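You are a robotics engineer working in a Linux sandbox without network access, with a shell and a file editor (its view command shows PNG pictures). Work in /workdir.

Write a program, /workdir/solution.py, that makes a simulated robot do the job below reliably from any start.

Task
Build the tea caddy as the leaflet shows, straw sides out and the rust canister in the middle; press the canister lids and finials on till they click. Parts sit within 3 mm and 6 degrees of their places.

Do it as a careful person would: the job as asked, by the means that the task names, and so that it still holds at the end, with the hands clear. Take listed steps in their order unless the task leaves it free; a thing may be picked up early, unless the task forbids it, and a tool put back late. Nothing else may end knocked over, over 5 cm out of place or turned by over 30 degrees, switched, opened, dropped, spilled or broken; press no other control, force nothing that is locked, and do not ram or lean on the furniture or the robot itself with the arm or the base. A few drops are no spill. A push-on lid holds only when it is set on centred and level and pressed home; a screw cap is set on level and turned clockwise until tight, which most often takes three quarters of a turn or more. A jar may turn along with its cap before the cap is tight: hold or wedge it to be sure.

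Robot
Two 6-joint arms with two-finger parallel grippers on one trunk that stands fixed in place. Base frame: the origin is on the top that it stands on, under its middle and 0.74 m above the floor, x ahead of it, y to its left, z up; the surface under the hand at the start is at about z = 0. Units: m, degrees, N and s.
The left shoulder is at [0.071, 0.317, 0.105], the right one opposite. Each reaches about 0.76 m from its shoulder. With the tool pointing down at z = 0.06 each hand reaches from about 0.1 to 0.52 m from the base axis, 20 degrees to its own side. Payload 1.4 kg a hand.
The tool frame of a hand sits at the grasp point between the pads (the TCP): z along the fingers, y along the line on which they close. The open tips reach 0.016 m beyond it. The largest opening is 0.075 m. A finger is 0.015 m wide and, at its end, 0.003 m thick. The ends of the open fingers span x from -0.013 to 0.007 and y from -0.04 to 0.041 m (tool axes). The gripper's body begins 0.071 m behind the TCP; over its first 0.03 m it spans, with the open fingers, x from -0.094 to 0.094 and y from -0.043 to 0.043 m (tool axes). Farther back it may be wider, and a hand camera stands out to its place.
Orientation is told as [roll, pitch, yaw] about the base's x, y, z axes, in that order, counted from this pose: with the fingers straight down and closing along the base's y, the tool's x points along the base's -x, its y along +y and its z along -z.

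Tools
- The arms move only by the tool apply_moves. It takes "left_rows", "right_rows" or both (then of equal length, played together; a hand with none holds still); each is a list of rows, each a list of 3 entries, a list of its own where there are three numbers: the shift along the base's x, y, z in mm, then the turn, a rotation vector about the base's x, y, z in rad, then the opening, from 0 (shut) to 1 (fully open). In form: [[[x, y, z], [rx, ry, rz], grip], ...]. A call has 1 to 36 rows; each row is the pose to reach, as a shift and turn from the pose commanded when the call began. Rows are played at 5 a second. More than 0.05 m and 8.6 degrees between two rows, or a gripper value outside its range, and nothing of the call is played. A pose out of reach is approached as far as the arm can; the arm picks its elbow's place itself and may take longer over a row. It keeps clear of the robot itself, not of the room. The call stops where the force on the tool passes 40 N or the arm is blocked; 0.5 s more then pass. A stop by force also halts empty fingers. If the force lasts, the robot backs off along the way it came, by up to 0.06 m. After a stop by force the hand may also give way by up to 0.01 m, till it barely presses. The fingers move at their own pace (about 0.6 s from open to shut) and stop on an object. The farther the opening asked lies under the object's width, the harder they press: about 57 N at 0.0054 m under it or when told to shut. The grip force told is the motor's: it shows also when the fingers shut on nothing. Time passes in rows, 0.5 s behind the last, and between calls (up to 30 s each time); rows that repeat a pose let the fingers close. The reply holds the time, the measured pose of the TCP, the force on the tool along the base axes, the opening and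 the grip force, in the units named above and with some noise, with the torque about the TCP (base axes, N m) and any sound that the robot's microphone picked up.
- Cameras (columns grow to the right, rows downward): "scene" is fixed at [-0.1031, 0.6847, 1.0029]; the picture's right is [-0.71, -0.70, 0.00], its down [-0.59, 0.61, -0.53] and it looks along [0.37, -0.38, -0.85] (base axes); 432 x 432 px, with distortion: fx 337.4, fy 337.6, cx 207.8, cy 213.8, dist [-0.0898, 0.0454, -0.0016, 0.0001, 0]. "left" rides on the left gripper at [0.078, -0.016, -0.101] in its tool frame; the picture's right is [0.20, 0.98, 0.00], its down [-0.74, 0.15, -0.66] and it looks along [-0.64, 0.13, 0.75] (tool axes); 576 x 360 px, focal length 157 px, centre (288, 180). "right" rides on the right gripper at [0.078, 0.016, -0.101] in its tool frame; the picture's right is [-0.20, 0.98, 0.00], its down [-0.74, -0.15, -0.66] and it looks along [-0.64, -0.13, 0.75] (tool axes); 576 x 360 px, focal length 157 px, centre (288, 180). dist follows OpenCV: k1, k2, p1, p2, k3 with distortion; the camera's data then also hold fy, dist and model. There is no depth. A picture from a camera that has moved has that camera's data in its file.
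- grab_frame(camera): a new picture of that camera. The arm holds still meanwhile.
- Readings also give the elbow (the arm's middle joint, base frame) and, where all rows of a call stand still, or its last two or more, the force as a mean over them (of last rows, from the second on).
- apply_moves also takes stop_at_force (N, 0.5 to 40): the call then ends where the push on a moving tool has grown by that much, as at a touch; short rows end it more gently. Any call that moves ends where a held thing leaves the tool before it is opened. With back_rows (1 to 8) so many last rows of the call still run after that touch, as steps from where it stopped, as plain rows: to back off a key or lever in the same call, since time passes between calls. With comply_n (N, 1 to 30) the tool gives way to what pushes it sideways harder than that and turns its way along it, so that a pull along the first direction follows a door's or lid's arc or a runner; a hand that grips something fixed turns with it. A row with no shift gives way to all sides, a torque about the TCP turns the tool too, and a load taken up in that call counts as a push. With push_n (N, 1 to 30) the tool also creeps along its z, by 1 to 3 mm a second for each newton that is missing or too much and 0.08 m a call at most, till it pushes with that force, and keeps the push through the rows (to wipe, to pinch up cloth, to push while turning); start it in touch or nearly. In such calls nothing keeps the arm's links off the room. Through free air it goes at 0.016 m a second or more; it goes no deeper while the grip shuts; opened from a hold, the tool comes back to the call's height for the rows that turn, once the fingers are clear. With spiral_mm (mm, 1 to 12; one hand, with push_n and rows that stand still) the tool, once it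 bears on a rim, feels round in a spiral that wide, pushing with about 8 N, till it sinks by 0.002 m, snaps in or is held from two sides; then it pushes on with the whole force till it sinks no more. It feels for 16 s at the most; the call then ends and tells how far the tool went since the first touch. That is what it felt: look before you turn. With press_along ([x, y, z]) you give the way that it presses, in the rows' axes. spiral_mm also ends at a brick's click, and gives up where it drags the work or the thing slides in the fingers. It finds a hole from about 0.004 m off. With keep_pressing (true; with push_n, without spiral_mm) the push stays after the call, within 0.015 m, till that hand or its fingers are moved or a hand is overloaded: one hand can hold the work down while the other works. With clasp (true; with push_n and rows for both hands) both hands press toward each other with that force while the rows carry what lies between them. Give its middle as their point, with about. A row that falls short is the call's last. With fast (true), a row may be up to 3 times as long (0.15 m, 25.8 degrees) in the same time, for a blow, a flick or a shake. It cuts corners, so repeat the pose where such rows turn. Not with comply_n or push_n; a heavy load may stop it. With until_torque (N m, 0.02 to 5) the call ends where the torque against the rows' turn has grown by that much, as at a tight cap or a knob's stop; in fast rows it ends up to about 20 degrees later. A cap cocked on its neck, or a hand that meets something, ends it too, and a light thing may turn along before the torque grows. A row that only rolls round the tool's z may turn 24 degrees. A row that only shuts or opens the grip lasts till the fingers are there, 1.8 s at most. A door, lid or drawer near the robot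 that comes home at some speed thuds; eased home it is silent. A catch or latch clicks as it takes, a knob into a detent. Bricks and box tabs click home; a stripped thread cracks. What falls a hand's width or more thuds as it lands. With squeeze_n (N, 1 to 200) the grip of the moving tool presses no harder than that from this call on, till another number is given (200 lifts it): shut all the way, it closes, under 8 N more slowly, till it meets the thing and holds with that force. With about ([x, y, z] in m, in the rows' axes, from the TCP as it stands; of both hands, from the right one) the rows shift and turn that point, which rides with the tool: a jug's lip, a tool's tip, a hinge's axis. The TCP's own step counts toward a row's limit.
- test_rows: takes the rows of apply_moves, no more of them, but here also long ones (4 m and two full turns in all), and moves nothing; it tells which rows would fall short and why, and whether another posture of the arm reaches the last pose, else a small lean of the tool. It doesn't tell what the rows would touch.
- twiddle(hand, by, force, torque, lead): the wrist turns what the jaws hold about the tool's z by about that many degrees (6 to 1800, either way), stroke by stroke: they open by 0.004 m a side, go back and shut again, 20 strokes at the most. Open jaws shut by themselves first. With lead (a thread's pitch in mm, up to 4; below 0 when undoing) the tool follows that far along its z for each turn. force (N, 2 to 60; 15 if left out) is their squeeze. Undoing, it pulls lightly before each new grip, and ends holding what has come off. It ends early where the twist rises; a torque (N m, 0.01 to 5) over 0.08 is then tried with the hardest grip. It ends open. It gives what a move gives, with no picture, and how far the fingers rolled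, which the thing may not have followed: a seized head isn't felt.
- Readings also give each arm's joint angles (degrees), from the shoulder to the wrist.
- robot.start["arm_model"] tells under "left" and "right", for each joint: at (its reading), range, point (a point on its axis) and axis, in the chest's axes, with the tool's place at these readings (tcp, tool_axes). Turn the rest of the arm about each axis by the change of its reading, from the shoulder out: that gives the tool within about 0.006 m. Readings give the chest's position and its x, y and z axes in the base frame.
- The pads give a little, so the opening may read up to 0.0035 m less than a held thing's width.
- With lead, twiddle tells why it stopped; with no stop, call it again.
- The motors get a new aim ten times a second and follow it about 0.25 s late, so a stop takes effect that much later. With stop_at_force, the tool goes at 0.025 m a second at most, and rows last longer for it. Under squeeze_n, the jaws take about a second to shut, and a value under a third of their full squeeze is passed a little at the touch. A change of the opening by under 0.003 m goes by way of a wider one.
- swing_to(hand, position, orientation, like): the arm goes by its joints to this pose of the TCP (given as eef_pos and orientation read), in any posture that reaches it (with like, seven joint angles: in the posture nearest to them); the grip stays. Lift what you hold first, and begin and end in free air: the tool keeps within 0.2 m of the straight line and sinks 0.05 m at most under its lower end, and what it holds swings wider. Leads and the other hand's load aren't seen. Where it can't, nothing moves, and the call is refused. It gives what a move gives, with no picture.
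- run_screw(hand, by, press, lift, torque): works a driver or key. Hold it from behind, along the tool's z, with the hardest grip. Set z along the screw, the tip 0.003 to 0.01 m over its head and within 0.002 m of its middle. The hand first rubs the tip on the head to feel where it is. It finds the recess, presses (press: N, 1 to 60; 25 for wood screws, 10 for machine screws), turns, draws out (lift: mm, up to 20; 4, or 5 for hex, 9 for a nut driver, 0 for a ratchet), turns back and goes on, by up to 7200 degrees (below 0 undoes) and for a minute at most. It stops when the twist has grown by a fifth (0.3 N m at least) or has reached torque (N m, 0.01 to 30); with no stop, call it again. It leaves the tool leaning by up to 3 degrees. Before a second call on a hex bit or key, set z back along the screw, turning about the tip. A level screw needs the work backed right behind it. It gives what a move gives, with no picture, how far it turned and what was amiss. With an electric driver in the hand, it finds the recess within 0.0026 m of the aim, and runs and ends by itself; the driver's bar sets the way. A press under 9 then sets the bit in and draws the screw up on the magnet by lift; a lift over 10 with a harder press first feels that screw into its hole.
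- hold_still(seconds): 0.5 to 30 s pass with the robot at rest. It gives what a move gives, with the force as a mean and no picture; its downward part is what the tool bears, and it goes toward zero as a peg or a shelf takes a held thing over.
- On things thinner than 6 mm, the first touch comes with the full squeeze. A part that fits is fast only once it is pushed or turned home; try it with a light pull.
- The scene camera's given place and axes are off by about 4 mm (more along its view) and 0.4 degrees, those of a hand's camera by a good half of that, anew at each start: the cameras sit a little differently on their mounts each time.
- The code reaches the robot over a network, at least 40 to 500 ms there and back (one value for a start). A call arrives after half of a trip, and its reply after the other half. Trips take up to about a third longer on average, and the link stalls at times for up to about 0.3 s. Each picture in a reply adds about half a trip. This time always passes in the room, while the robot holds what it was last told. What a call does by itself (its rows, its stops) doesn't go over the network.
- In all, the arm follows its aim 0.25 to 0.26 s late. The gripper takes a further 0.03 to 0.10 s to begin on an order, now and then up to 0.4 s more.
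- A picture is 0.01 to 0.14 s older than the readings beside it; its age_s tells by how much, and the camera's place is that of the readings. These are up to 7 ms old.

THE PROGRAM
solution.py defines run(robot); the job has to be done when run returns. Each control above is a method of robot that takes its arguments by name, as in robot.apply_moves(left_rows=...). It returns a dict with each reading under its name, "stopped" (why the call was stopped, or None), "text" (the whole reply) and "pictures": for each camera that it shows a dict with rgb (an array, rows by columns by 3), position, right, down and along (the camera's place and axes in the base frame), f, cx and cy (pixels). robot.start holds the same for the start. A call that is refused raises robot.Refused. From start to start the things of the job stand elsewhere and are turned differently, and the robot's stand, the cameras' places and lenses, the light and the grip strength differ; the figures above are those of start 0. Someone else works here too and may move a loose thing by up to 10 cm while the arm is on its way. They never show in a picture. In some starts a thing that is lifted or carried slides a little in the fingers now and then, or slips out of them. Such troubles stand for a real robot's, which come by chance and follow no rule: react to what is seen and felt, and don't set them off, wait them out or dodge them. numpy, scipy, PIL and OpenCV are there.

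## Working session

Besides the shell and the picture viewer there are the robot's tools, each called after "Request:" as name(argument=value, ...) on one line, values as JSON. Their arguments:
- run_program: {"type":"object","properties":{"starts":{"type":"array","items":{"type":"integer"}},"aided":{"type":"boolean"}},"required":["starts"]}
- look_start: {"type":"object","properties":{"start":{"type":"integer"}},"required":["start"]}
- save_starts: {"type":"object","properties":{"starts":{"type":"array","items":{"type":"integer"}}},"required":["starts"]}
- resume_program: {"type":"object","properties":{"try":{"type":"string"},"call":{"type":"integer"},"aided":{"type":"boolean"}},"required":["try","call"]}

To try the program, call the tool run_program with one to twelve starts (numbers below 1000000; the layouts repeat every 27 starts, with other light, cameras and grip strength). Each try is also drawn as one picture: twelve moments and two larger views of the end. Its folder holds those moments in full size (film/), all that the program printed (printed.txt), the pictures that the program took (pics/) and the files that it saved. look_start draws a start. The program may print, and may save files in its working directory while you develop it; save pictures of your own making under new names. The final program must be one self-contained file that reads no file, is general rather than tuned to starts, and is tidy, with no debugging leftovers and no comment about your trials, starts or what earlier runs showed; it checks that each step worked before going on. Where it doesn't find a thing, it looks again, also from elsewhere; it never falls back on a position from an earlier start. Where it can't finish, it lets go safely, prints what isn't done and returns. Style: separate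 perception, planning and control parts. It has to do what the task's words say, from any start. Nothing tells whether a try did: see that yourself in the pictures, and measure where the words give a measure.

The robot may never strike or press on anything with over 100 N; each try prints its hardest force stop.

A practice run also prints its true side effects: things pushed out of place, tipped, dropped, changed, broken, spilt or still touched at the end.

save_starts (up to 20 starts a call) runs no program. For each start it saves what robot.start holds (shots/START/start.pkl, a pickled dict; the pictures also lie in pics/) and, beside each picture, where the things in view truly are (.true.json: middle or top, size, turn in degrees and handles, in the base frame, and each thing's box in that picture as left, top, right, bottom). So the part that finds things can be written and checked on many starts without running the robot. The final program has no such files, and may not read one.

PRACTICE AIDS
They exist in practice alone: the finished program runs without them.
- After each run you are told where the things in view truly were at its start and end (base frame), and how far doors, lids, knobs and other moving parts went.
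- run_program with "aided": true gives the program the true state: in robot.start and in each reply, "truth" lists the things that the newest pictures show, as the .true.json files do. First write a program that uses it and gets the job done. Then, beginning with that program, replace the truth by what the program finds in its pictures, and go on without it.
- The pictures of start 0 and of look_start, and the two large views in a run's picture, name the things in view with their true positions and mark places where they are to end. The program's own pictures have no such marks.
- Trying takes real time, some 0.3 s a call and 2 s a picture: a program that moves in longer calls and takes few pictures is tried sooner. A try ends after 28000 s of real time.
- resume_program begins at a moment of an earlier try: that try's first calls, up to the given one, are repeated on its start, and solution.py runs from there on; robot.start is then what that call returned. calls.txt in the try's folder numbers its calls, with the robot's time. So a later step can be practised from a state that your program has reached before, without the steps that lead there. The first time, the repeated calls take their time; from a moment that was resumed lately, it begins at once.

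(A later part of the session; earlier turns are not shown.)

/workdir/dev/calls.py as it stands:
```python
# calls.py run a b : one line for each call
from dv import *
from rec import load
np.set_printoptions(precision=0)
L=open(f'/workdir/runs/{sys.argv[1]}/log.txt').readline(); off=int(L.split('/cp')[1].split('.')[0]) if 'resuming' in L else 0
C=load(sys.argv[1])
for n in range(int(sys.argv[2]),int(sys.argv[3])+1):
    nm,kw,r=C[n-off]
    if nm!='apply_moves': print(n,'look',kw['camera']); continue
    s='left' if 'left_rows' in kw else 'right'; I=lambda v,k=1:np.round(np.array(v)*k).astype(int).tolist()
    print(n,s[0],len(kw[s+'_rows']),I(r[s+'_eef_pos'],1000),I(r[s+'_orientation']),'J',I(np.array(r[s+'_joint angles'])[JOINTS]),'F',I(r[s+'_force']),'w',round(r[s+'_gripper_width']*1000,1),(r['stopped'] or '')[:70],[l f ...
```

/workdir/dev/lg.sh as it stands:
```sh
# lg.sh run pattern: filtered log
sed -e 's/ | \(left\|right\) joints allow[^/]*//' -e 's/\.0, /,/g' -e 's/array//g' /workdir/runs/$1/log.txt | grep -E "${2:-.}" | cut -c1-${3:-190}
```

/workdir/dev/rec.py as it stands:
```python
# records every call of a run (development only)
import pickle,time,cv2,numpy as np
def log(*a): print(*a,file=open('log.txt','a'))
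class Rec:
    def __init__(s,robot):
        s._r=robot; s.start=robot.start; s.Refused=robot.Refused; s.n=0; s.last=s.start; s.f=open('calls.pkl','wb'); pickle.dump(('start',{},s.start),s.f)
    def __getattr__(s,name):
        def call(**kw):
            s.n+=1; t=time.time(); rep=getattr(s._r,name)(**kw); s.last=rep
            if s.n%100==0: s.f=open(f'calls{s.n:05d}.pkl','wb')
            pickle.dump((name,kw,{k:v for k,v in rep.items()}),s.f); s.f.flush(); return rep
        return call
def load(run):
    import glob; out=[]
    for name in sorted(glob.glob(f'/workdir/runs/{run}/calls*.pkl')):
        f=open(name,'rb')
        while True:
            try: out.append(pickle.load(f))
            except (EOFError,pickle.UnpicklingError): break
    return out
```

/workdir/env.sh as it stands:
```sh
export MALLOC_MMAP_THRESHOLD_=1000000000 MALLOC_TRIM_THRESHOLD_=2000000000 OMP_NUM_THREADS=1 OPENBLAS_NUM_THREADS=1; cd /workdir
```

```bash
cd /workdir; cat src/h_plan.py src/g_room.py
```

```text
# =============================================================================
# Planning: which hand takes which part, how, and to where
# =============================================================================

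class Seat:
    """A place for a part. catches are the heights (mm) above it at which the part may snag on its way down."""

    def __init__(self, kind, local, catches, on=None, clicks=False):
        self.kind, self.local, self.catches, self.on, self.clicks = kind, local, np.array(catches) * MM, on, clicks
        self.part, self.done = None, False

    @property
    def base(self):
        return self.on and self.on.part

    @property
    def pose(self):
        return self.base.pose @ self.local if self.on else self.local

    @property
    def entry(self):
        """Where the part should be as it meets its first catch, but at the seat's height."""
        return self.pose

    @property
    def hover(self):
        return max(self.catches, default=0.005) + 0.007


class Grooves(Seat):
    """The seat of a panel, which follows the mouths of the grooves in its two posts."""

    def __init__(self, kind, local, on, posts):
        super().__init__(kind, local, [59.5], on)
        self.posts = sorted(posts, key=lambda post: size(post.local[:3, 3] - local[:3, 3]))[:2]

    @property
    def entry(self):
        if not all(post.part for post in self.posts):
            return self.pose
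        mouths = np.array([inverse(self.pose) @ post.part.pose @ POSTS.turns @ (0.0105, 0, 0.0595, 1) for post in self.posts])[..., :3]
        mouths = np.where(mouths[..., 2:] > 0.03, mouths, 1)
        a, b = sorted((m[np.linalg.norm(m, axis=1).argmin(), :2] for m in mouths), key=lambda mouth: mouth[0])
        return self.pose @ upright(*(a + b) / 2, 0, np.arctan2(*(b - a)[::-1]))


def caddy(plinth):
    """The leaflet's steps, each a name and the seats that it fills in any order."""
    def at(x, y, z, yaw=0):
        return upright(x * MM, y * MM, z * MM, yaw * DEG)

    ground = Seat(PLINTHS, np.eye(4), [])
    ground.part = plinth
    rings = [Seat(kind, at(*ring, 17.7), [2.9], ground) for kind, ring in zip(CANISTERS, RINGS)]
    posts = [Seat(POSTS, at(*rod, 17.7), [78.3, 56.3], ground) for rod in RODS]
    sides = [Grooves(PANELS[half], at(x, y, 17.7, yaw), ground, posts)
             for half, x, y, yaw in ((71, 0, -50, 0), (41, 80, 0, 90), (71, 0, 50, 180), (41, -80, 0, 270))]
    collar = Seat(COLLARS, at(0, 0, 77.5), [18.5], ground)
    return [("canisters", [ring]) for ring in rings] + [
        ("canister lids", [Seat(CAPS, at(0, 0, 37.3), [5.2], ring, clicks=True) for ring in rings]),
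        ("posts", posts), ("panels", sides), ("collar", [collar]),
        ("finials", [Seat(FINIALS, at(*rod, 87.7), [8.3], ground, clicks=True) for rod in RODS]),
        ("sunburst lid", [Seat(SUNBURSTS, at(0, 0, 3.5), [6.5], collar)])]


class Move:
    """One hand takes a thing where it is so wide, with the tool at `grip` in its axes, and sets it down at the seat."""

    def __init__(self, cost, side, thing, grip, width, seat):
        self.cost, self.side, self.thing, self.grip, self.width, self.seat = cost, side, thing, grip, width, seat


NO_MOVE = Move(np.inf, None, None, None, 0, None)
DETOUR = 3.0


def withdrawn(tools, height, pose):
    """Poses of the tool raised by this height; from a thing whose pose is on the table, a leaning tool also draws back."""
    tools = raised(tools, height)
    tools[..., :2, 3] -= tools[..., :2, 2] * height * (pose[2, 3] < 0.003)
    return tools


class Options:
    """What it costs each hand to be at a thing in some pose, for each of the thing's turns and grips."""
    RISE, BERTH, GAP = 0.035, 0.007, 0.0035

    def __init__(self, scene, kind, pose, way_out, spare, without, fussy=1.0, held=None):
        grips, widths, extra = (kind.grips, kind.widths, kind.costs) if not held \
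            else (inverse(held.local)[None], np.array([held.width]), np.zeros(1))
        meant = pose @ kind.turns[:, None] @ grips
        tools, lean = off_the_table(meant), np.arccos(np.clip(-meant[..., 2, 2], -1, 1))
        fit = (lean < 62 * DEG) & (abs(tools[..., 2, 1]) < 0.3) & (tools[..., 2, 3] < meant[..., 2, 3] + 6 * MM)
        self.costs = {}
        for hand in [held.parent] if held else scene.hands.values():
            costs = self.costs[hand.side] = np.full(lean.shape, np.inf)
            for width in np.unique(widths[fit.any(0)]):
                chosen, room = fit & (widths == width), Room(scene, hand, width + 2 * spare, without=without)
                costs[chosen] = self.strain(room, [way_out(tools[chosen], share) for share in (0, 0.5, 1)], spare, bool(held))
            costs += fussy * ((lean / (28 * DEG)) ** 2 + extra / 2)

    @staticmethod
    def strain(room, stages, spare, forced):
        """The cost of being near the joints' ends and near things, at the worst of these stages of the tool."""
        stages = [room.hand.angles_for(tools) for tools in stages]
        slack = np.min([margin for _, margin in stages], 0) / DEG
        clear, fine = np.full(len(slack), -np.inf), slack > (-0.7 if forced else 0)
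        if fine.any():
            clear[fine] = np.min([room.clearance(angles[fine]) for angles, _ in stages], 0) / MM
        cost = (stages[0][0][:, 5] / (160 * DEG)) ** 2 + np.maximum(0, 2 - slack / 4) + 3 * np.maximum(0, 1.5 - slack)
        cost += np.maximum(0, min(spare / MM, 5) - clear) + 4 * np.maximum(0, 0.5 - clear)
        return np.where(clear > -4, cost + room.reluctance(stages[0][0]), np.inf)

    @classmethod
    def to_take(cls, scene, thing, pose, without=()):
        return cls(scene, thing.kind, pose, lambda tools, share: withdrawn(tools, share * cls.RISE, pose),
                   cls.BERTH, [thing, *without])

    @classmethod
    def to_set(cls, scene, seat, without=(), held=None):
        return cls(scene, seat.kind, seat.pose, lambda tools, share: raised(tools, share * max(seat.hover, cls.RISE)),
                   cls.GAP, without, 3.5 if seat.on else 1.0, held)

    @property
    def handiest(self):
        return min(self.costs, key=lambda side: self.costs[side].min())

    @property
    def least(self):
        return self.costs[self.handiest].min()


def best_move(thing, taking, seat, setting):
    moves, kind = [], thing.kind
    for side, first in taking.costs.items():
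        total = first.min(0) + setting.costs[side].min(0)
        grip = total.argmin()
        moves.append(Move(total[grip], side, thing, kind.turns[first[:, grip].argmin()] @ kind.grips[grip], kind.widths[grip], seat))
    return min(moves, key=cost_of)


def cost_of(move):
    return move.cost


def best_spin(scene, held, seat):
    """How a held thing is best turned at a seat, in the seat's axes; None if its hand cannot put it there."""
    costs = Options.to_set(scene, seat, [held], held).costs[held.parent.side][:, 0]
    return held.kind.turns[costs.argmin()] if np.isfinite(costs.min()) else None


def free_places(scene, thing, sides):
    """Poses on the open table, among the other things, that suit these hands, the handiest first."""
    others = [(other.pose, other.shape) for other in scene.things if other is not thing]
    others += [(np.eye(4), MAST)] + [(upright(*hand.chain.foot), FOOT) for hand in scene.hands.values()]
    table = cv2.convexHull(np.float32([pose[:2, 3] for pose, _ in others]))
    spots = [spot for spot in itertools.product(np.arange(0.14, 0.7, 0.02), np.arange(-0.5, 0.8, 0.02))
             if cv2.pointPolygonTest(table, spot, False) > 0]
    spots.sort(key=lambda spot: sum(abs(size(spot - scene.hands[side].chain.foot) - 0.28) for side in sides))
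    turned = [upright(yaw=yaw * DEG) for yaw in range(0, 360, 30)]
    ways = turned[:1 if thing.kind.round else 12 // min(len(thing.kind.turns), 4)]
    if abs(thing.pose[2, 2]) < 0.5 and len(thing.kind.rests) > 1:
        ways = ways + [way @ thing.kind.rests[1].pose for way in turned]
    for need in (0.045, 0.02):
        used = []
        for spot in spots[:200]:
            if all(size(np.subtract(spot, other)) > 0.05 for other in used):
                poses = [upright(*spot) @ way for way in ways]
                poses = [pose for pose in poses if room_around(pose, thing.shape, others) > need]
                used += [spot] if poses else []
                yield from poses


def relay(scene, thing, taking, seat, setting):
    """The best move of a thing to a free place, costed together with its way on from there to the seat.

    A thing that lies may be laid down again, to be stood up from there.
    """
    best, standing = NO_MOVE, None
    for pose in itertools.islice(free_places(scene, thing, [taking.handiest, setting.handiest]), 40):
        stop, there = Seat(thing.kind, pose, []), Options.to_take(scene, thing, pose)
        first, onward = best_move(thing, taking, stop, there), best_move(thing, there, seat, setting).cost
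        if pose[2, 2] > 0.5 and (not standing or onward < standing[0]):
            standing = onward, stop, there
        elif pose[2, 2] < 0.5 and standing:
            onward = min(onward, best_move(thing, there, *standing[1:]).cost + DETOUR + standing[0])
        first.cost += DETOUR + onward
        best = min(best, first, key=cost_of)
        if best.cost < taking.least + DETOUR + setting.least + 1.5:
            break
    return best


def unblocking(scene, thing, setting):
    """The best move that takes a loose part out of the way to a thing, costed together with what is then left to do."""
    def distance(other):
        return size(other.pose[:2, 3] - thing.pose[:2, 3])

    loose = [other for other in scene.things if other is not thing and not other.parent and len(other.kind.grips) and distance(other) < 0.25]
    least = Options.to_take(scene, thing, thing.pose, loose).least
    for other in sorted(loose, key=distance, reverse=True):
        rest = [one for one in loose if one is not other]
        loose = rest if Options.to_take(scene, thing, thing.pose, rest).least < least + 3 else loose
    best = NO_MOVE
    for other in loose if np.isfinite(least) else ():
        taking = Options.to_take(scene, other, other.pose)
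        for pose in itertools.islice(free_places(scene, other, [taking.handiest]), 10):
            move = best_move(other, taking, Seat(other.kind, pose, []), Options.to_take(scene, other, pose))
            move.cost += (1 + len(loose)) * DETOUR + least + setting.least
            best = min(best, move, key=cost_of)
    return best


def plan(scene, things, seats, whim, draws):
    """The best move of one of these things to one of these seats, or else a move that makes that easier.

    A whim above 0 shakes the costs, so that a move that has failed is not made again in just the same way.
    """
    takings = {thing: Options.to_take(scene, thing, thing.pose) for thing in things}
    for options in takings.values():
        for costs in options.costs.values():
            costs += whim * (draws.random() + draws.random(costs.shape[1]) + draws.random((len(costs), 1)))
    settings = {seat: Options.to_set(scene, seat, [seat.part]) for seat in seats}
    pairs = [(thing, takings[thing], seat, settings[seat]) for thing in things for seat in seats if thing.kind is seat.kind]
    best = min([NO_MOVE] + [best_move(*pair) for pair in pairs], key=cost_of)
    for thing, taking, seat, setting in sorted(pairs, key=lambda pair: pair[1].least + pair[3].least):
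        if taking.least + DETOUR + setting.least + 1 < best.cost:
            best = min(best, relay(scene, thing, taking, seat, setting), key=cost_of)
        if taking.least > 4 * DETOUR and 4 * DETOUR + setting.least < best.cost:
            best = min(best, unblocking(scene, thing, setting), key=cost_of)
    return best if np.isfinite(best.cost) else None


class Pecks:
    """Chooses where to aim a part (x, y and turn, in its seat's axes), given where it did not go in."""

    def __init__(self, feet):
        draws, reach = np.random.default_rng(0), np.linalg.norm(feet, axis=1).max()
        self.errors = draws.normal(size=(900, 3)) * draws.choice([0.6, 1.0, 1.8], (900, 1)) * (MM, MM, 0.5 * DEG * (reach > 0))
        self.errors[0], self.odds, self.feet = 0, np.ones(900), feet

    def apart(self, aims):
        """How far the worst of the part's feet is from its place, for each aim and each error that there may be."""
        shifts = np.reshape(aims, (-1, 1, 1, 3)) - self.errors[:, None]
        return np.linalg.norm(shifts[..., :2] + shifts[..., 2:] * self.feet[:, 1::-1] * (-1, 1), axis=-1).max(-1)

    def failed(self, landing):
        self.odds *= 1 - 0.9 * np.exp(-(self.apart(landing)[0] / (1.0 * MM)) ** 3)

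    def best(self):
        if self.odds.min() == 1:
            return self.errors[0]
        return self.errors[(np.exp(-(self.apart(self.errors[:300]) / (1.1 * MM)) ** 2) @ self.odds).argmax()]


# =============================================================================
# Planning: keeping clear of things on the way
# =============================================================================

def hand_balls(side, width):
    """Balls (x, y, z, radius) in the tool's axes that fill the hand, opened to this width, and its camera."""
    half, balls = width / MM / 2, []
    levels, *columns = np.transpose(FINGER)
    for z in (14.8, 12, 8, 4, 0, -5, -10, -16, -23, -30, -38, -46, -55):
        back, front, thick = (np.interp(z, levels, column) for column in columns)
        radius, count = thick / 2, min(6, 1 + int(np.ceil((front - back - thick) / max(thick, 4))))
        balls += [(x, way * (half + radius), z, radius + max(0, -z / 25))
                  for x in np.linspace(back + radius, front - radius, count) for way in (1, -1)]
    span = max(30, half + 12)
    balls += [(x, y, -78, 22) for x in (-80, -56, -32, -8) for y in np.linspace(-span, span, 4)]
    lens = -1 if side == "left" else 1
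    balls += [(-44, 0, -115, 38), (-44, 0, -160, 42), (87, 18 * lens, -111, 21), (55, 12 * lens, -124, 18), (20, 0, -128, 20)]
    return np.array(balls) * MM


def body_of(hand):
    """An arm as (pose, shape) pairs, for the other arm to keep clear of."""
    joints = hand.poses_at(hand.angles)[1][0]
    spots = np.vstack([np.linspace(joints[i], joints[i + 1], 4) for i in (1, 2)])
    return [(hand.pose, OTHER_HAND)] + [(upright(*spot), LINK) for spot in spots]


class Room:
    """What one arm has to keep clear of, as things stand now."""
    MARGIN = 0.015

    def __init__(self, scene, hand, width, load=None, without=(), extra=()):
        self.hand, self.balls = hand, hand_balls(hand.side, width)
        self.tips = (self.balls[:, 2] > -0.012).sum()
        if load:
            cargo = load.shape.balls
            self.balls = np.vstack([self.balls, np.c_[apply(load.local, cargo[:, :3]), cargo[:, 3]]])
        self.placed = [(thing.pose, thing.shape) for thing in scene.things if thing is not load and thing not in without]
        self.feet = [other.chain.foot for other in scene.hands.values()]
        self.placed += [(np.eye(4), MAST), *scene.walls, *extra] + [(upright(*foot), FOOT) for foot in self.feet]

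    def clearance(self, angles):
        """The least distance of the arm from anything, for each set of joint angles; far is told as 0.03."""
        tools, joints = self.hand.poses_at(angles)
        links = [joints[:, a] + share * (joints[:, b] - joints[:, a])
                 for a, b, shares in ((1, 2, (0.5, 0.75)), (2, 3, (0, 0.25, 0.5, 0.75, 1)), (3, 4, (1,))) for share in shares]
        points = np.concatenate([self.balls[:, :3] @ tools[:, :3, :3].transpose(0, 2, 1) + tools[:, None, :3, 3],
                                 np.stack(links, 1)], 1).reshape(-1, 3)
        radii = np.tile(np.r_[self.balls[:, 3], np.full(len(links), 0.04)], len(tools))
        leeway = np.tile(0.006 * (np.arange(len(radii) // len(tools)) < self.tips), len(tools))
        least = np.minimum(points[:, 2] - radii + leeway, 0.03)
        for pose, shape in self.placed:
            offsets = points - apply(pose, shape.centre)
            close = np.flatnonzero(np.einsum("ij,ij->i", offsets, offsets) < (shape.radius + radii + 0.03) ** 2)
            local = apply(inverse(pose), points[close])
            for solid in shape.hull if len(close) else ():
                least[close] = np.minimum(least[close], solid.distance(local) - radii[close])
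        return least.reshape(len(tools), -1).min(1)

    def reluctance(self, angles):
        """A cost of postures that the robot may refuse: near the arms' feet, as it reckons, or like one that it has refused."""
        tools, least = self.hand.chain.forward(angles)[0], np.full(len(angles), 0.02)
        for foot in self.feet:
            close = np.linalg.norm(tools[:, :2, 3] - foot, axis=1) < 0.28
            points = self.balls[:, :3] @ tools[close, :3, :3].transpose(0, 2, 1) + tools[close, None, :3, 3] - np.r_[foot, 0]
            for solid in FOOT_GUARD.hull:
                least[close] = np.minimum(least[close], (solid.distance(points) - self.balls[:, 3]).min(1))
        likeness = sum(np.exp(-((angles - other) ** 2).sum(1) / (20 * DEG) ** 2) for other in self.hand.refused)
        return ((0.02 - least) / 0.012) ** 2 + 3 * likeness

    def lofted(self, angles, height):
        """The posture with the tool raised to this height, leant outward and drawn in no more than it has to be."""
        pose = self.hand.poses_at(angles)[0][0]
        if pose[2, 3] >= height:
            return angles
        out = np.r_[unit(pose[:2, 3] - self.hand.chain.foot), 0]
        ways = sorted(itertools.product(range(0, 65, 5), range(0, 200, 20)), key=lambda way: way[0] + way[1] / 2)
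        poses = [nudged(pose, np.r_[-out * inward * MM, np.cross(out, (0, 0, lean * DEG))]) for lean, inward in ways]
        postures, margins = self.hand.angles_for(raised(np.array(poses), height - pose[2, 3]))
        enough = min(2 * DEG, self.hand.chain.slack(angles) - 0.5 * DEG)
        return postures[np.argmax(margins > enough)] if margins.max() > enough else angles

    def shortfall(self, corners):
        """By how much a way through these postures comes too close to things; near its ends less room is asked."""
        path = joined(self.hand, corners, 0.012, 4 * DEG)
        room, places = self.clearance(path), self.hand.poses_at(path)[0][:, :3, 3]
        ends = [np.clip(room[i], worst, 0.004) - 0.001 + 0.2 * np.linalg.norm(places - places[i], axis=1)
                for i, worst in ((0, -1), (-1, -0.003))]
        return (np.minimum(self.MARGIN, np.minimum(*ends)) - room).max()

    def way_to(self, goal):
        """The postures to pass through on a clear way from where the arm is, or None."""
        start, best = self.hand.angles, (0.008, None)
        heights = (0, 0.11, 0.15, 0.19, 0.24, 0.3)
        ups, downs = ([self.lofted(end, height) for height in heights] for end in (start, goal))
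        ways = [[start, ups[i], downs[j], goal] for i, j in
                sorted(itertools.product(range(6), repeat=2), key=lambda pair: sum(pair) + 2 * abs(pair[0] - pair[1]))]
        ways += [[start, ups[i], ups[j], np.r_[ups[j][0], DRAWN_IN, ups[j][5]], np.r_[downs[j][0], DRAWN_IN, downs[j][5]],
                  downs[j], downs[k], goal] for i, j, k in ((3, 3, 3), (1, 3, 1), (0, 0, 0), (1, 4, 3), (3, 4, 1), (2, 5, 2))]
        tried = set()
        for way in ways:
            way = [b for a, b in zip([None] + way, way) if a is None or size(a - b) > 1e-6]
            if np.array(way).tobytes() not in tried:
                tried.add(np.array(way).tobytes())
                best = min(best, (self.shortfall(way), way), key=lambda found: found[0])
                if best[0] <= 0:
                    break
        return best[1]


def viewpoints(room, spot, count, draws):
    """Clear postures from which the camera has a spot in plain view, each from another side."""
    hand = room.hand
    postures = draws.uniform((-115, -30, 55, 25, 40, -110), (115, 35, 120, 82, 140, 110), (5000, 6)) * DEG
    tools = hand.poses_at(postures)[0]
    eyes = tools[:, :3, :3] @ hand.camera.local[:3, 3] + tools[:, :3, 3]
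    aside = np.arccos((unit(spot - eyes) * (tools[:, :3, :3] @ unit(np.array([-0.2, 0, 1])))).sum(1))
    costs = np.linalg.norm(spot - eyes, axis=1) + 0.5 * np.maximum(aside - 15 * DEG, 0) + 0.02 * abs(postures - hand.angles).max(1)
    best = [i for i in np.argsort(costs)[:600] if hand.chain.slack(postures[i]) > 3 * DEG]
    best = np.array(best)[room.clearance(postures[best]) > 0.02]
    chosen = []
    for _ in range(count if len(best) else 0):
        chosen.append(best[costs[best].argmin()])
        costs += np.maximum(0.16 - np.linalg.norm(eyes - eyes[chosen[-1]], axis=1), 0) * 1.5
    return postures[chosen]


DRAWN_IN = np.array([-25, 95, 75, 90]) * DEG


def joined(hand, corners, length, angle):
    """Postures along straight lines between joint angles, so close that the tool moves and turns at most so much."""
    path = [corners[0]]
    for start, end in zip(corners, corners[1:]):
        tools = hand.chain.forward(np.linspace(start, end, 9))[0]
        shifts = np.linalg.norm(np.diff(tools[:, :3, 3], axis=0), axis=1)
        turns = Rotation.from_matrix(tools[1:, :3, :3] @ tools[:-1, :3, :3].transpose(0, 2, 1)).magnitude()
        count = int(np.ceil(8 * max(shifts.max() / length, turns.max() / angle, 0.01)))
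        path += list(np.linspace(start, end, count + 1)[1:])


def straight(start, end, length, angle=3 * DEG):
    """Poses along a straight line, without its start."""
    step = gap(start, end)
    count = int(np.ceil(max(size(step[:3]) / length, size(step[3:]) / angle, 0.01)))
    return np.array([nudged(start, step * (i + 1) / count) for i in range(count)])
```

```bash
cd /workdir; cat src/i_arm.py src/c_kin.py; cat dev/tr.py
```

```text
# =============================================================================
# Control: one arm
# =============================================================================

class Trouble(Exception):
    """A step did not go as planned."""


class Hopeless(Trouble):
    """Trying again will not help."""


class Lost(Trouble):
    def __init__(self, thing):
        super().__init__("the " + thing.kind.name + " is not where it was")
        self.thing = thing


class Arm:
    """Moves one arm to true poses. Its joints are springs with friction, so each is aimed a little beyond its goal."""
    FRICTION = np.array([0.17, 0.28, 0.22, 0.2, 0.2, 0.2]) * DEG
    STIFFNESS = np.array([80, 80, 80, 10, 10, 10])

    def __init__(self, robot, scene, side):
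        self.robot, self.scene, self.side, self.hand = robot, scene, side, scene.hands[side]
        self.aim, self.droop, self.short, self.snapshot = self.hand.angles, np.zeros(6), False, None
        self.opening, self.load, self.clicked, self.reply = OPEN, None, False, robot.start

    def call(self, control, **arguments):
        """Uses one of the robot's controls, and listens for a click."""
        try:
            reply = control(**arguments)
        except self.robot.Refused as refusal:
            raise Trouble("the robot refused a call: %s" % refusal) from refusal
        self.clicked |= bool(re.search("^heard.*(snap|click)", reply["text"], re.MULTILINE))
        return reply

    @property
    def force(self):
        return np.array(self.reply[self.side + "_force"])

    def play(self, aims):
        """Commands these joint angles, one to a row. Tells whether all rows were played."""
        aims = list(np.clip(aims, self.hand.chain.low, self.hand.chain.high))
        aims = list(joined(self.hand, [self.aim, aims[0]], 0.04, 8 * DEG)[1:-1]) + aims
        for first in range(0, len(aims), 36):
            start, *poses = self.hand.chain.forward([self.aim, *aims[first:first + 36]])[0]
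            rows = [[list(step[:3] / MM), list(step[3:]), self.opening / OPEN] for step in (gap(start, pose) for pose in poses)]
            self.reply = self.call(self.robot.apply_moves, **{self.side + "_rows": rows})
            self.scene.follow(self.hand, self.hand.read(self.reply))
            self.aim, self.short = aims[first + len(rows) - 1], "out of reach" in self.reply["text"]
            halted = self.reply["stopped"] or (self.short and abs(self.aim - self.droop - self.hand.angles).max() > 5 * DEG)
            if "would meet the robot's body" in self.reply["text"]:
                self.hand.refused.append(self.hand.angles)
            if halted or self.short:
                trace("halted %s %s" % (self.reply["stopped"], self.short and self.reply["text"].split("out of reach")[1][35:130].split("\n")[0]))
                self.aim = self.hand.angles + self.droop
            if self.load and self.hand.width < 0.4 * self.load.width:
                raise Lost(self.let_go())
            if halted:
                return False
        return True

    def let_go(self):
        """Notes that the hand is empty, and gives what it held."""
        thing, self.load = self.load, None
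        return self.scene.put(thing, thing.pose, spreads(0.6, 1, 1, 1.5))

    def trace(self, path, free=True):
        """Takes the joints' readings along a path. In free air, what they miss at the end is allowed for from then on."""
        aims, lag, last = [], np.zeros(6), self.hand.angles
        for angles in path:
            lag, last = np.clip(lag + 1.5 * (angles - last), -self.FRICTION, self.FRICTION), angles
            aims.append(angles + self.droop + lag)
        done = self.play(aims)
        if done and free and not self.short:
            miss = np.clip(path[-1] - self.hand.angles, -2 * DEG, 2 * DEG)
            self.droop = np.clip(self.droop + 0.8 * miss - 0.55 * np.clip(miss, -0.3 * DEG, 0.3 * DEG), -5 * DEG, 5 * DEG)
        return done

    def room(self, extra=()):
        return Room(self.scene, self.hand, max(self.opening, self.hand.width), self.load, extra=extra)

    def travel(self, goal, extra=()):
        """Goes to a posture by a way that keeps clear of things."""
        others = [piece for hand in self.scene.hands.values() if hand is not self.hand for piece in body_of(hand)]
        corners = self.room([*others, *extra]).way_to(goal)
        if corners is None:
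            raise Trouble("no clear way for the " + self.side + " arm")
        path = [goal][:len(corners) < 2]
        for leg in zip(corners, corners[1:]):
            path += [*joined(self.hand, leg, 0.03, 7 * DEG)[1:], leg[1]]
        if not self.trace(path):
            raise Trouble("the " + self.side + " arm was stopped on its way")

    def reach(self, pose, height=0.0):
        """Travels to a pose, or to the posture at this height above it."""
        self.travel(self.room().lofted(self.hand.angles_for(pose)[0][0], height))

    def rise(self, height):
        """Draws the hand straight up to this height."""
        room = self.room()
        levels = np.arange(height, self.hand.pose[2, 3], -0.02)[::-1]
        if len(levels):
            corners = [self.hand.angles] + [room.lofted(self.hand.angles, level) for level in levels]
            self.trace(joined(self.hand, corners, 0.022, 7 * DEG)[1:])

    def lift(self, height):
        """Draws the hand straight up by this much, or as far as the arm reaches."""
        path, margins = self.hand.angles_for(straight(self.hand.pose, raised(self.hand.pose, height), 0.008))
        path = path[np.minimum.accumulate(margins) > -1.5 * DEG]
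        if len(path):
            self.trace(path)

    def slide(self, pose, step=0.008, free=True):
        """Goes to a pose in a straight line."""
        path, margins = self.hand.angles_for(straight(self.hand.pose, pose, step))
        if margins.min() < -1.5 * DEG:
            raise Trouble("out of the " + self.side + " arm's reach")
        if not self.trace(path, free):
            raise Trouble("the " + self.side + " arm was stopped")

    def settle(self, pose, tolerance, points=((0, 0, 0),), tries=4, free=True):
        """Goes to a pose, and tries again while one of these points of the tool misses its place."""
        for _ in range(tries):
            misses = (apply(pose, points) - apply(self.hand.pose, points)) * (1, 1, 0.4)
            if np.linalg.norm(misses, axis=1).max() < tolerance and size(gap(self.hand.pose, pose)[3:]) < DEG:
                break
            self.slide(pose, 0.004, free)

    def press(self, force, point, angles=None):
        """Bears straight down at a point with this force, from this posture or the present one."""
        angles = self.hand.angles if angles is None else angles
        torques = np.r_[0, 0, -force, np.cross(point, (0, 0, -force))] @ self.hand.slopes[:, Hand.OFFSET]
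        aim = angles + self.droop + torques / self.STIFFNESS
        self.play(np.vstack([joined(self.hand, [self.aim, aim], 0.005, 1.5 * DEG)[1:], aim]))

    def grip(self, opening):
        self.opening = float(np.clip(opening, 0, OPEN))
        self.play([self.aim])

    def look(self):
        picture = Picture(self.call(self.robot.grab_frame, camera=self.side)["pictures"][self.side], self.hand)
        self.hand.grey = picture.grey
        return picture


# =============================================================================
# Kinematics
# =============================================================================

JOINTS = [0, 1, 3, 4, 5, 6]


class Chain:
    """One arm's joints, from the robot's own model. All methods take stacks of poses or joint angles."""

    def __init__(self, start, side):
        model, chest = start["arm_model"][side], np.array(start["chest position"])
        self.rest = np.radians(model["at"])[JOINTS]
        self.low, self.high = np.radians(model["range"])[JOINTS].T
        self.points = np.array(model["point"])[JOINTS] + chest
        self.axes = unit(np.array(model["axis"])[JOINTS])
        self.tool = frame(Rotation.from_matrix(np.transpose(model["tool_axes"])).as_matrix(), model["tcp"] + chest)
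        p, a = self.points, self.axes
        self.foot = p[0, :2]
        self.wrist = apply(inverse(self.tool), p[5] + a[5] * ((p[4] - p[5]) @ a[5]))
        self.links = [size(p[2] - p[1]), size(p[3] - p[2]), size(apply(self.tool, self.wrist) - p[3])]
        self.shoulder = size(p[1, :2] - self.foot), p[1, 2]
        self.zero = self._bends(self.tool[None])[0][0]
        probes = self.forward(self.rest + 0.02 * np.eye(6))[0]
        self.sense = np.sign(np.diag(wrap(self._bends(probes)[0] - self.zero)))

    def forward(self, angles):
        """The tool's poses, and the points and axes of the joints."""
        angles = np.atleast_2d(angles)
        pose = np.tile(np.eye(4), (len(angles), 1, 1))
        points, axes = [], []
        for point, axis, angle in zip(self.points, self.axes, (angles - self.rest).T):
            points.append(pose[:, :3, :3] @ point + pose[:, :3, 3])
            axes.append(pose[:, :3, :3] @ axis)
            k = np.zeros((4, 4))
            k[:3, :3], k[:3, 3] = skew(axis), np.cross(point, axis)
            pose = pose @ (np.eye(4) + np.sin(angle)[:, None, None] * k + (1 - np.cos(angle))[:, None, None] * (k @ k))
        return pose @ self.tool, np.stack(points, 1), np.stack(axes, 1)

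    def _bends(self, poses):
        """The joints' geometric angles, and how far the arm is from fully stretched."""
        x, z = poses[:, :3, 0], poses[:, :3, 2]
        wrist = poses[:, :3, :3] @ self.wrist + poses[:, :3, 3]
        offset = wrist[:, :2] - self.foot
        swing = np.arctan2(offset[:, 1], offset[:, 0])
        out = np.c_[np.cos(swing), np.sin(swing), np.zeros(len(poses))]
        across = np.cross((0, 0, 1), out)
        pitch = np.arctan2((z * out).sum(1), -z[:, 2])
        sway = np.arcsin(np.clip((z * across).sum(1), -1, 1))
        hinge = unit(np.cross(across, z))
        roll = np.arctan2((np.cross(hinge, x) * z).sum(1), (hinge * x).sum(1))
        upper, fore, last = self.links
        r = np.linalg.norm(offset, axis=1) - last * np.sin(pitch) - self.shoulder[0]
        h = wrist[:, 2] + last * np.cos(pitch) - self.shoulder[1]
        cosine = (r * r + h * h - upper ** 2 - fore ** 2) / (2 * upper * fore)
        elbow = np.arccos(np.clip(cosine, -1, 1))
        lift = np.arctan2(h, r) + np.arctan2(fore * np.sin(elbow), upper + fore * np.cos(elbow))
        stretch = np.where(cosine < 1, np.maximum(elbow - 0.3, (elbow - 0.3) / 5), -cosine)
        return np.c_[swing, lift, elbow, pitch - lift + elbow, sway, roll], stretch

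    def solve(self, poses):
        """The joint angles for these poses, and their least distance from a joint's end."""
        bends, stretch = self._bends(np.reshape(poses, (-1, 4, 4)))
        middle = (self.low + self.high) / 2
        angles = middle + wrap(self.rest + self.sense * (bends - self.zero) - middle)
        return angles, np.minimum(self.slack(angles), stretch)

    def slack(self, angles):
        return np.minimum(angles - self.low, self.high - angles).min(-1)
# tracing, recording and checkpoints for development runs
import glob,core,pickle,copyreg,time,os,numpy as np,cv2,traceback
from core import *
from rec import Rec,log
from dv import overlay
np.set_printoptions(linewidth=220,suppress=True,precision=1,floatmode='fixed')
KINDS={k.name:k for k in [v for v in vars(core).values() if isinstance(v,Kind)]+CANISTERS+list(PANELS.values())}
def kind_named(n): return KINDS[n]
copyreg.pickle(Kind,lambda k:(kind_named,(k.name,)))
R=None; LAST={}; COUNT=[]
_look=Arm.look
def look(self): p=_look(self); LAST[self.side]=p; p.n=R.n; return p
Arm.look=look
def sd(sc,a,b):
    n=len(sc.doubt); J=np.linalg.solve(pivot(a.pose[:3,3]),a.sway(n)-b.sway(n)); return np.sqrt(np.diag(J@sc.doubt@J.T))*np.r_[[1000]*3,[1/DEG]*3]
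def trace(tag,job=None,arm=None,thing=None,pose=None):
    U=np.r_[[1000]*3,[1/DEG]*3]
    if tag=='checkpoint':
        rb={s:(a.robot,a.reply) for s,a in job.arms.items()}; P=job.pictures; job.pictures=[]; snaps={}
        for a in job.arms.values(): a.robot=None; snaps[a]=a.snapshot; a.snapshot=None; a.reply={k:v for k,v in a.reply.items() if k!='pictures'}
        pickle.dump(job,open(f'cp{R.n}.pkl','wb')); job.pictures=P; np.savetxt(f'cp{R.n}.key',key(R.last))
        for s,a in job.arms.items(): a.robot,a.reply=rb[s]; a.snapshot=snaps[a]
        log(f'== checkpoint {R.n} t={max(a.reply.get("time",0) for a in job.arms.values()):.0f} cpu={time.process_time():.0f} real={time.time()-T0:.0f}'); return
    if not tag: return
    if tag.startswith('TROUBLE'):
        COUNT.append(tag)
        if len(COUNT)>7 or time.time()-T0>2700: log(R.n,tag); raise Hopeless('dev guard')
    if tag=='move':
        m=arm; log('move',m and (m.side,m.thing.kind.name,(m.thing.pose[:3,3]*1000).round(),'to',(m.seat.pose[:3,3]*1000).round(),'relay'*(not m.seat.on),'cost %.1f lean %.0f'%(m.cost,np.degrees(np.arccos(-m.grip[2,2].clip(-1,1)))))); return
    if thing is None: log(R.n,tag); return
    if pose.shape==(6,): log(R.n,tag,pose*U); return
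    h=arm.hand; e=gap(pose@thing.local,h.pose@thing.local) if arm.load is thing else gap(pose,h.pose); s=f'{R.n} {tag:9s} err {e*U} F {arm.force.round().astype(int)} w {h.width*1000:.1f}'
    p=LAST.get(arm.side)
    if p is not None and p.n==R.n:
        L=getattr(thing,'last',{}); s+=f" seen {thing.seen} {L.get('share',0):.2f}/{L.get('contrast',0):.2f}/{L.get('chi',0):.0f}/n{L.get('n',0)}"
        if arm.load is thing: s+=f" {'S'*bool(getattr(p,'slid',0))}in {thing.local[:3,3]*1000} sd {sd(job.scene,thing,job.plinth)[:3]} pl {job.plinth.seen}"
        miss=[t.kind.name for t in job.scene.things if t.seen is False and size(t.pose[:3,3]-h.pose[:3,3])<.2]
        if miss: s+=' miss '+','.join(miss)
        os.makedirs('ov',exist_ok=True); cv2.imwrite(f'ov/{R.n:04d}.jpg',overlay(job.scene,p,4,apply(thing.pose,thing.shape.centre),70,[t for t in job.scene.bodies(p) if size(t.pose[:3,3]-h.pose[:3,3])<.2],f'{R.n} {tag}'),[1,92])
        pickle.dump((p.n,arm.side,p.camera,h.pose,h.width,[(t.kind.name,t.pose,t is arm.load) for t in job.scene.things]),open('views.pkl','ab'))
    else:
        t=arm.reply['text']; extra=[l for l in t.split('\n') if not any(l.startswith(k) for k in ('time','left_','right_','chest'))]
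        if extra: s+=' | '+' / '.join(extra)[:260]
    log(s)
core.trace=trace
def key(r): return 1000*(np.r_[[*r['pictures'].values()][0]['position'],[*r['pictures'].values()][0]['along']] if 'taken' in r else np.r_[r['left_eef_pos'],r['right_eef_pos']])
def refresh(job):
    for t in job.scene.things: t.shape=t.kind.shape
    new=caddy(job.plinth)
    for (_,A),(_,B) in zip(job.steps,new):
        for a,b in zip(A,B):
            b.part,b.done=a.part,a.done
            if a.done: a.part.local[2,3]+=b.local[2,3]-a.local[2,3]
    job.steps=new; fresh=Job.__new__(Job)
    for h in job.scene.hands.values(): h.__dict__.setdefault('refused',[])
    for a in job.arms.values(): a.__dict__.setdefault('snapshot',None)
    for k,v in dict(trouble=Trouble('x'),whim=0).items(): job.__dict__.setdefault(k,v)
def start(robot,then=None):
    global R,T0
    R=Rec(robot); T0=time.time()
    try:
        if robot.start.get('time',9)>1:
            ns=sorted(glob.glob('/workdir/runs/*/cp*.key'),reverse=True); f=min(ns,key=lambda f:round(size(np.loadtxt(f)-key(robot.start)),1))
            log('resuming',f); job=pickle.load(open(f[:-3]+'pkl','rb')); R.n=int(f.split('/cp')[1][:-4]); refresh(job)
            for a in job.arms.values(): a.robot=R
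        else: job=Job(R)
        try:
            if not job.steps: job.survey()
            (then or Job.build)(job)
        except Trouble as e: log('GAVE UP',e)
        job.clear_away(); log('undone',job.left_undone()); print('undone',job.left_undone())
    except Exception: log(traceback.format_exc()); print(traceback.format_exc()[-300:])
_li=Lost.__init__
Lost.__init__=lambda self,thing: Exception.__init__(self,thing) if isinstance(thing,str) else _li(self,thing)
def some(k):
    def then(job):
        n=k
        for _,seats in job.steps:
            while n and not all(s.done for s in seats): job.fill_one([s for s in seats if not s.done]); n-=1
    return then
```

```bash
cd /workdir; cat src/e_scene.py
```

```text
# =============================================================================
# Perception: where everything is, as one Kalman filter over the things and the arms' errors
# =============================================================================

def spreads(level, height, tilt, yaw):
    """Standard deviations of a pose, given in mm and degrees."""
    return np.array([level * MM, level * MM, height * MM, tilt * DEG, tilt * DEG, yaw * DEG])


def in_grip(forward, across, downward, pivoting, twisting):
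    """Standard deviations of a held thing's pose in its hand's `hanging` axes; it pivots about the line between the pads."""
    return np.array([forward * MM, across * MM, downward * MM, twisting * DEG, pivoting * DEG, twisting * DEG])


ON_TABLE = spreads(3, 0.05, 0.03, 2)
IN_RACK = spreads(0.7, 0.2, 0.5, 0.5)


class Thing:
    """A shape with a place: on the table, on another thing or in a hand."""

    def __init__(self, kind=None, local=np.eye(4), parent=None):
        self.kind, self.shape, self.local, self.parent = kind, kind and kind.shape, local, parent
        self.slot, self.seen, self.showing, self.quality, self.width = None, None, 0, 0.0, 0.0

    @property
    def pose(self):
        return self.parent.pose @ self.local if self.parent else self.local

    @property
    def held(self):
        return isinstance(self.parent, Hand)

    @property
    def root(self):
        """The thing at the bottom of the pile that this one is part of."""
        return self.parent.root if isinstance(self.parent, Thing) else self

    def sway(self, count):
        """How the filter's errors move this thing, told about the origin."""
        slopes = self.parent.sway(count) if self.parent else np.zeros((6, count))
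        if self.slot:
            slopes[:, self.slot] += in_axes(self.pose)
        return slopes

    def correct(self, step):
        self.local = self.local @ stepped(step)


class Hand:
    """Where a hand truly is: its reading, put right for the joints' offsets, sag and play and for the base's lean."""
    OFFSET, SAG, PLAY, BASE, STRAY = (slice(6 * i, 6 * i + 6) for i in range(5))
    MASSES = 1.3, 1.0, 0.45, 0.4, 0.7
    STRAY_SPREAD = spreads(0.6, 0.6, 0.13, 0.15)

    def __init__(self, start, side):
        self.side, self.chain, self.slot, self.grey = side, Chain(start, side), None, np.full(3, 1 / 3)
        self.values, self.refused = np.zeros(30), []
        self.values[self.SAG] = np.array([0, 0.04, 0.06, 0.27, 0.55, 0.3]) * DEG
        self.values[self.PLAY] = np.array([-0.1, 0, 0, 0, -0.02, -0.04]) * DEG
        self.spread = np.r_[np.array([1, 1.2, 1.2, 2.5, 2.5, 2.5]) * DEG, np.array([0.01, 0.03, 0.06, 0.15, 0.3, 0.4]) * DEG,
                            np.full(6, 0.05 * DEG), spreads(4, 3, 0.8, 0.3), self.STRAY_SPREAD]
        self.reading, self.gripper = (self.chain.rest, np.zeros(6), OPEN), Thing(parent=self)
        self.take(self.read(start))
        shot = start["pictures"][side]
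        lens = frame(Rotation.from_matrix(np.transpose([shot["right"], shot["down"], shot["along"]])).as_matrix(),
                     shot["position"])
        self.camera = Thing(None, inverse(self.told) @ lens, self)
        self.nominal = self.values.copy(), self.camera.local

    def forget(self):
        """Goes back to the robot's own model."""
        self.values, self.camera.local = self.nominal[0].copy(), self.nominal[1]
        self.correct(0)

    def read(self, reply):
        """The joint angles, the side of its play that each joint lies on, and the opening."""
        turned = Rotation.from_euler("xyz", reply[self.side + "_orientation"], degrees=True).as_matrix()
        angles = self.chain.solve(frame(turned @ FINGERS_DOWN, reply[self.side + "_eef_pos"]))[0][0]
        sides = np.clip(self.reading[1] + (angles - self.reading[0]) / (0.2 * DEG), -1, 1)
        return angles, sides, reply[self.side + "_gripper_width"]

    def take(self, reading):
        self.reading = reading
        self.angles, self.sides, self.width = reading
        self.gripper.shape = gripper(self.width / MM)
        self.told, self.load = self.chain.forward(self.angles)[0][0], self.loads(self.angles)[0]
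        self.correct(0)

    def loads(self, angles):
        """The torque of gravity on each joint."""
        tools, points, axes = self.chain.forward(angles)
        centres = np.concatenate([(points[:, 1:5] + points[:, 2:6]) / 2, (tools @ (0.008, 0, -0.09, 1))[:, None, :3]], 1)
        moments = np.cross(centres[:, None] - points[:, :, None], np.outer(self.MASSES, (0, 0, -9.8)))
        return (np.einsum("njmk,njk->njm", moments, axes) * np.triu(np.ones((6, 5)), -1)).sum(2)

    def bias(self, load):
        return self.values[self.OFFSET] + self.values[self.SAG] * load + self.values[self.PLAY] * self.sides

    def angles_for(self, poses):
        """The readings at which the hand truly has these poses, and how far they keep from the joints' ends."""
        poses = np.reshape(poses, (-1, 4, 4)).copy()
        poses[:, :3, :3] = turn(-self.values[self.STRAY][3:]) @ poses[:, :3, :3]
        poses[:, :3, 3] -= self.values[self.STRAY][:3]
        angles, margin = self.chain.solve(inverse(self.base) @ poses)
        angles = angles - self.bias(self.loads(angles))
        return angles, np.minimum(margin, self.chain.slack(angles))

    def poses_at(self, angles):
        """The true poses of the tool and places of the joints at these readings."""
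        angles = np.atleast_2d(angles)
        tools, points, _ = self.chain.forward(angles + self.bias(self.loads(angles)))
        tools = self.base @ tools
        tools[:, :3, 3] += self.values[self.STRAY][:3]
        return tools, apply(self.base, points)

    def correct(self, step):
        self.values = self.values + step
        self.base = nudged(upright(*self.chain.foot), self.values[self.BASE]) @ upright(*-self.chain.foot)
        tool, points, axes = (a[0] for a in self.chain.forward(self.angles + self.bias(self.load)))
        self.pose = nudged(self.base @ tool, self.values[self.STRAY])
        points, axes = apply(self.base, points), axes @ self.base[:3, :3].T
        screws = np.vstack([np.cross(points, axes).T, axes.T])
        self.slopes = np.hstack([screws, screws * self.load, screws * self.sides,
                                 pivot(np.r_[self.chain.foot, 0]), pivot(self.pose[:3, 3])])

    @property
    def hanging(self):
        """Axes between the pads, with y along their line and z as near to downward as may be."""
        across = self.pose[:3, 1]
        forward = unit(np.cross(across, (0, 0, -1)))
        return frame(np.transpose([forward, across, np.cross(forward, across)]), apply(self.pose, (0, 0, 0.006)))

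    def sway(self, count):
        slopes = np.zeros((6, count))
        slopes[:, self.slot] = self.slopes
        return slopes


def agreement(things):
    """How much of these things the last picture showed where it was expected, less how much it did not."""
    return sum(thing.showing * (1 if thing.seen else -1) for thing in things if thing.seen is not None)


class Scene:
    def __init__(self, start):
        self.doubt, self.members, self.things, self.walls = np.zeros((0, 0)), [], [], []
        self.hands = {side: Hand(start, side) for side in ("left", "right")}
        self.distrust_hands()

    def distrust_hands(self):
        for hand in self.hands.values():
            self.restart(hand, np.diag(hand.spread ** 2))
            self.restart(hand.camera, np.diag(spreads(2, 2, 0.3, 0.3) ** 2))

    def restart(self, member, doubt):
        """Forgets what is known of a member's error, and gives it this covariance."""
        if member.slot is None:
            member.slot = slice(len(self.doubt), len(self.doubt) + len(doubt))
            self.doubt = np.pad(self.doubt, (0, len(doubt)))
            self.members.append(member)
        self.doubt[member.slot], self.doubt[:, member.slot] = 0, 0
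        self.doubt[member.slot, member.slot] = doubt

    def put(self, thing, pose, spread, parent=None, axes=None):
        """Takes the thing to be at this pose, with these deviations along the given axes, and to ride on parent."""
        thing.parent, thing.local = parent, inverse(parent.pose) @ pose if parent else pose
        self.restart(thing, covariance(pose, spread, axes))
        if thing not in self.things:
            self.things.append(thing)
        return thing

    def loosen(self, thing, spread, axes=None):
        """Allows for the thing having shifted by about this much."""
        self.doubt[thing.slot, thing.slot] += covariance(thing.pose, spread, axes)

    def follow(self, hand, reading):
        """Takes a hand's new reading. The error that its model leaves fades as the joints turn."""
        moved = size(reading[0] - hand.angles)
        kept = np.exp(-(moved + min(20 * moved, 0.03)) / 0.5)
        stray = np.arange(len(self.doubt))[hand.slot][hand.STRAY]
        self.doubt[stray] *= kept
        self.doubt[:, stray] *= kept
        self.doubt[stray, stray] += (1 - kept ** 2) * hand.STRAY_SPREAD ** 2
        hand.values[hand.STRAY] *= kept
        hand.take(reading)

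    def riding_on(self, root):
        return [thing for thing in self.things if thing.root is root]

    def missed(self, root):
        """Whether most of what the last picture should have shown of a pile was not there."""
        return agreement(self.riding_on(root)) < 0

    def gone(self, picture, root):
        """Whether a pile was missed, and bare table or nothing like it shows in its place."""
        pile, bodies = self.riding_on(root), self.bodies(picture)
        covered = np.isin(picture.owners([(b.pose, b.shape) for b in bodies], 3), [bodies.index(thing) for thing in pile])
        bare = np.linalg.norm(picture.tint[::3, ::3, :2], axis=-1)[covered] < 0.1
        trace("bare %.3f best %.2f" % (bare.mean(), max(thing.quality for thing in pile if thing.seen is not None)))
        return bare.sum() > 0.04 * len(bare) or all(thing.quality < 0.2 for thing in pile if thing.seen is not None)

    def bodies(self, picture):
        return self.things + [picture.hand.gripper]

    def outline(self, picture, thing):
        bodies = self.bodies(picture)
        return Outline(picture, picture.hand.camera.pose, [(b.pose, b.shape) for b in bodies], bodies.index(thing))

    def observe(self, picture, things=None):
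        """Fits things to a picture, the largest first, and notes in each thing's `seen` whether it was there."""
        self.follow(picture.hand, picture.reading)
        lens = inverse(picture.hand.camera.pose)
        spots = {thing: apply(lens @ thing.pose, thing.shape.centre) for thing in things or self.things
                 if thing.kind is not LEAFLETS}
        for thing in sorted(spots, key=lambda t: -t.shape.radius / size(spots[t])):
            large = thing.shape.radius / size(spots[thing]) * picture.focal
            thing.seen = self.fit(picture, thing) if large > 4 and picture.shows(spots[thing], -large) else None
        picture.agreement = agreement(spots)
        self.locate(picture)

    def review(self, pictures, things=None):
        """Fits things to earlier pictures."""
        readings = {hand: hand.reading for hand in self.hands.values()}
        for picture in pictures:
            if things is None:
                self.observe(picture, [picture.hand.gripper])
            self.observe(picture, things)
        for picture in pictures:
            self.locate(picture)
        for hand, reading in readings.items():
            self.follow(hand, reading)

    def locate(self, picture):
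        """Notes in a picture where its camera and its own gripper were."""
        self.follow(picture.hand, picture.reading)
        picture.camera = picture.hand.camera.pose
        picture.own = [(body.pose, body.shape) for body in self.bodies(picture) if body.parent is picture.hand]

    def retry(self, picture, thing, loose, spread, axes=None):
        """Fits a thing that was missed once more, supposing that `loose` has shifted. Only a plainly better fit counts."""
        doubt, quality = self.doubt.copy(), thing.quality
        self.loosen(loose, spread, axes)
        if self.fit(picture, thing, max(0.5 * thing.kind.clarity, quality + 0.12)):
            thing.seen = True
        else:
            self.doubt, thing.quality = doubt, quality
        return thing.seen

    def fit(self, picture, thing, least=0.38):
        """Whether the thing is about where it is thought to be; None if too little of it is in view."""
        camera, count = picture.hand.camera, len(self.doubt)
        outline, view = self.outline(picture, thing), inverse(camera.pose) @ thing.pose
        thing.showing = outline.bold.sum()
        if thing.showing < 8:
            return None
        slopes = np.linalg.solve(in_axes(thing.pose), thing.sway(count) - camera.sway(count))
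        linked = self.doubt @ slopes.T
        doubt = slopes @ linked + 1e-12 * np.eye(6)
        step, blur = np.zeros(6), outline.blur(view, doubt)
        if blur > 2.5:
            step = grope([(outline, view)], doubt, blur)[0]
            bodies, shift = self.bodies(picture), thing.pose @ stepped(step) @ inverse(thing.pose)
            placed = [(shift @ body.pose if body is thing or not (body.held or thing.held) else body.pose, body.shape)
                      for body in bodies]
            outline = Outline(picture, camera.pose, placed, bodies.index(thing))
            if outline.bold.sum() < 8:
                return None
        reaches = np.minimum((4, 3, 2, 1.5), max(1.5, 1 + 2.5 * blur))
        step, information, share = outline.fit(view, doubt, step, reaches, 1.0 if thing.held else 0.2)
        pull, contrast = np.linalg.solve(doubt, step), outline.contrast((view @ stepped(step))[None], 2)[0]
        thing.quality = (share + contrast) / 2
        thing.last = dict(share=share, contrast=contrast, chi=step @ pull, blur=blur, n=int(outline.bold.sum()))
        if share < 0.45 or thing.quality < least or step @ pull > 40 or (blur > 2.5 and contrast < 0.3):
            return False
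        self.doubt -= linked @ np.linalg.solve(information @ doubt + np.eye(6), information @ linked.T)
        self.doubt = (self.doubt + self.doubt.T) / 2
        errors = linked @ pull
        for member in self.members:
            member.correct(errors[member.slot])
        return True
```

```bash
cd /workdir; . ./env.sh; bash dev/lg.sh runs/022_start65 . 230 | head -70; python dev/calls.py runs/022_start65 72 84 | cut -c1-330
```

```text
sed: can't read /workdir/runs/runs/022_start65/log.txt: No such file or directory
Traceback (most recent call last):
  File "/workdir/dev/calls.py", line 5, in <module>
    L=open(f'/workdir/runs/{sys.argv[1]}/log.txt').readline(); off=int(L.split('/cp')[1].split('.')[0]) if 'resuming' in L else 0
      ~~~~^^^^^^^^^^^^^^^^^^^^^^^^^^^^^^^^^^^^^^^^
FileNotFoundError: [Errno 2] No such file or directory: '/workdir/runs/runs/022_start65/log.txt'
```

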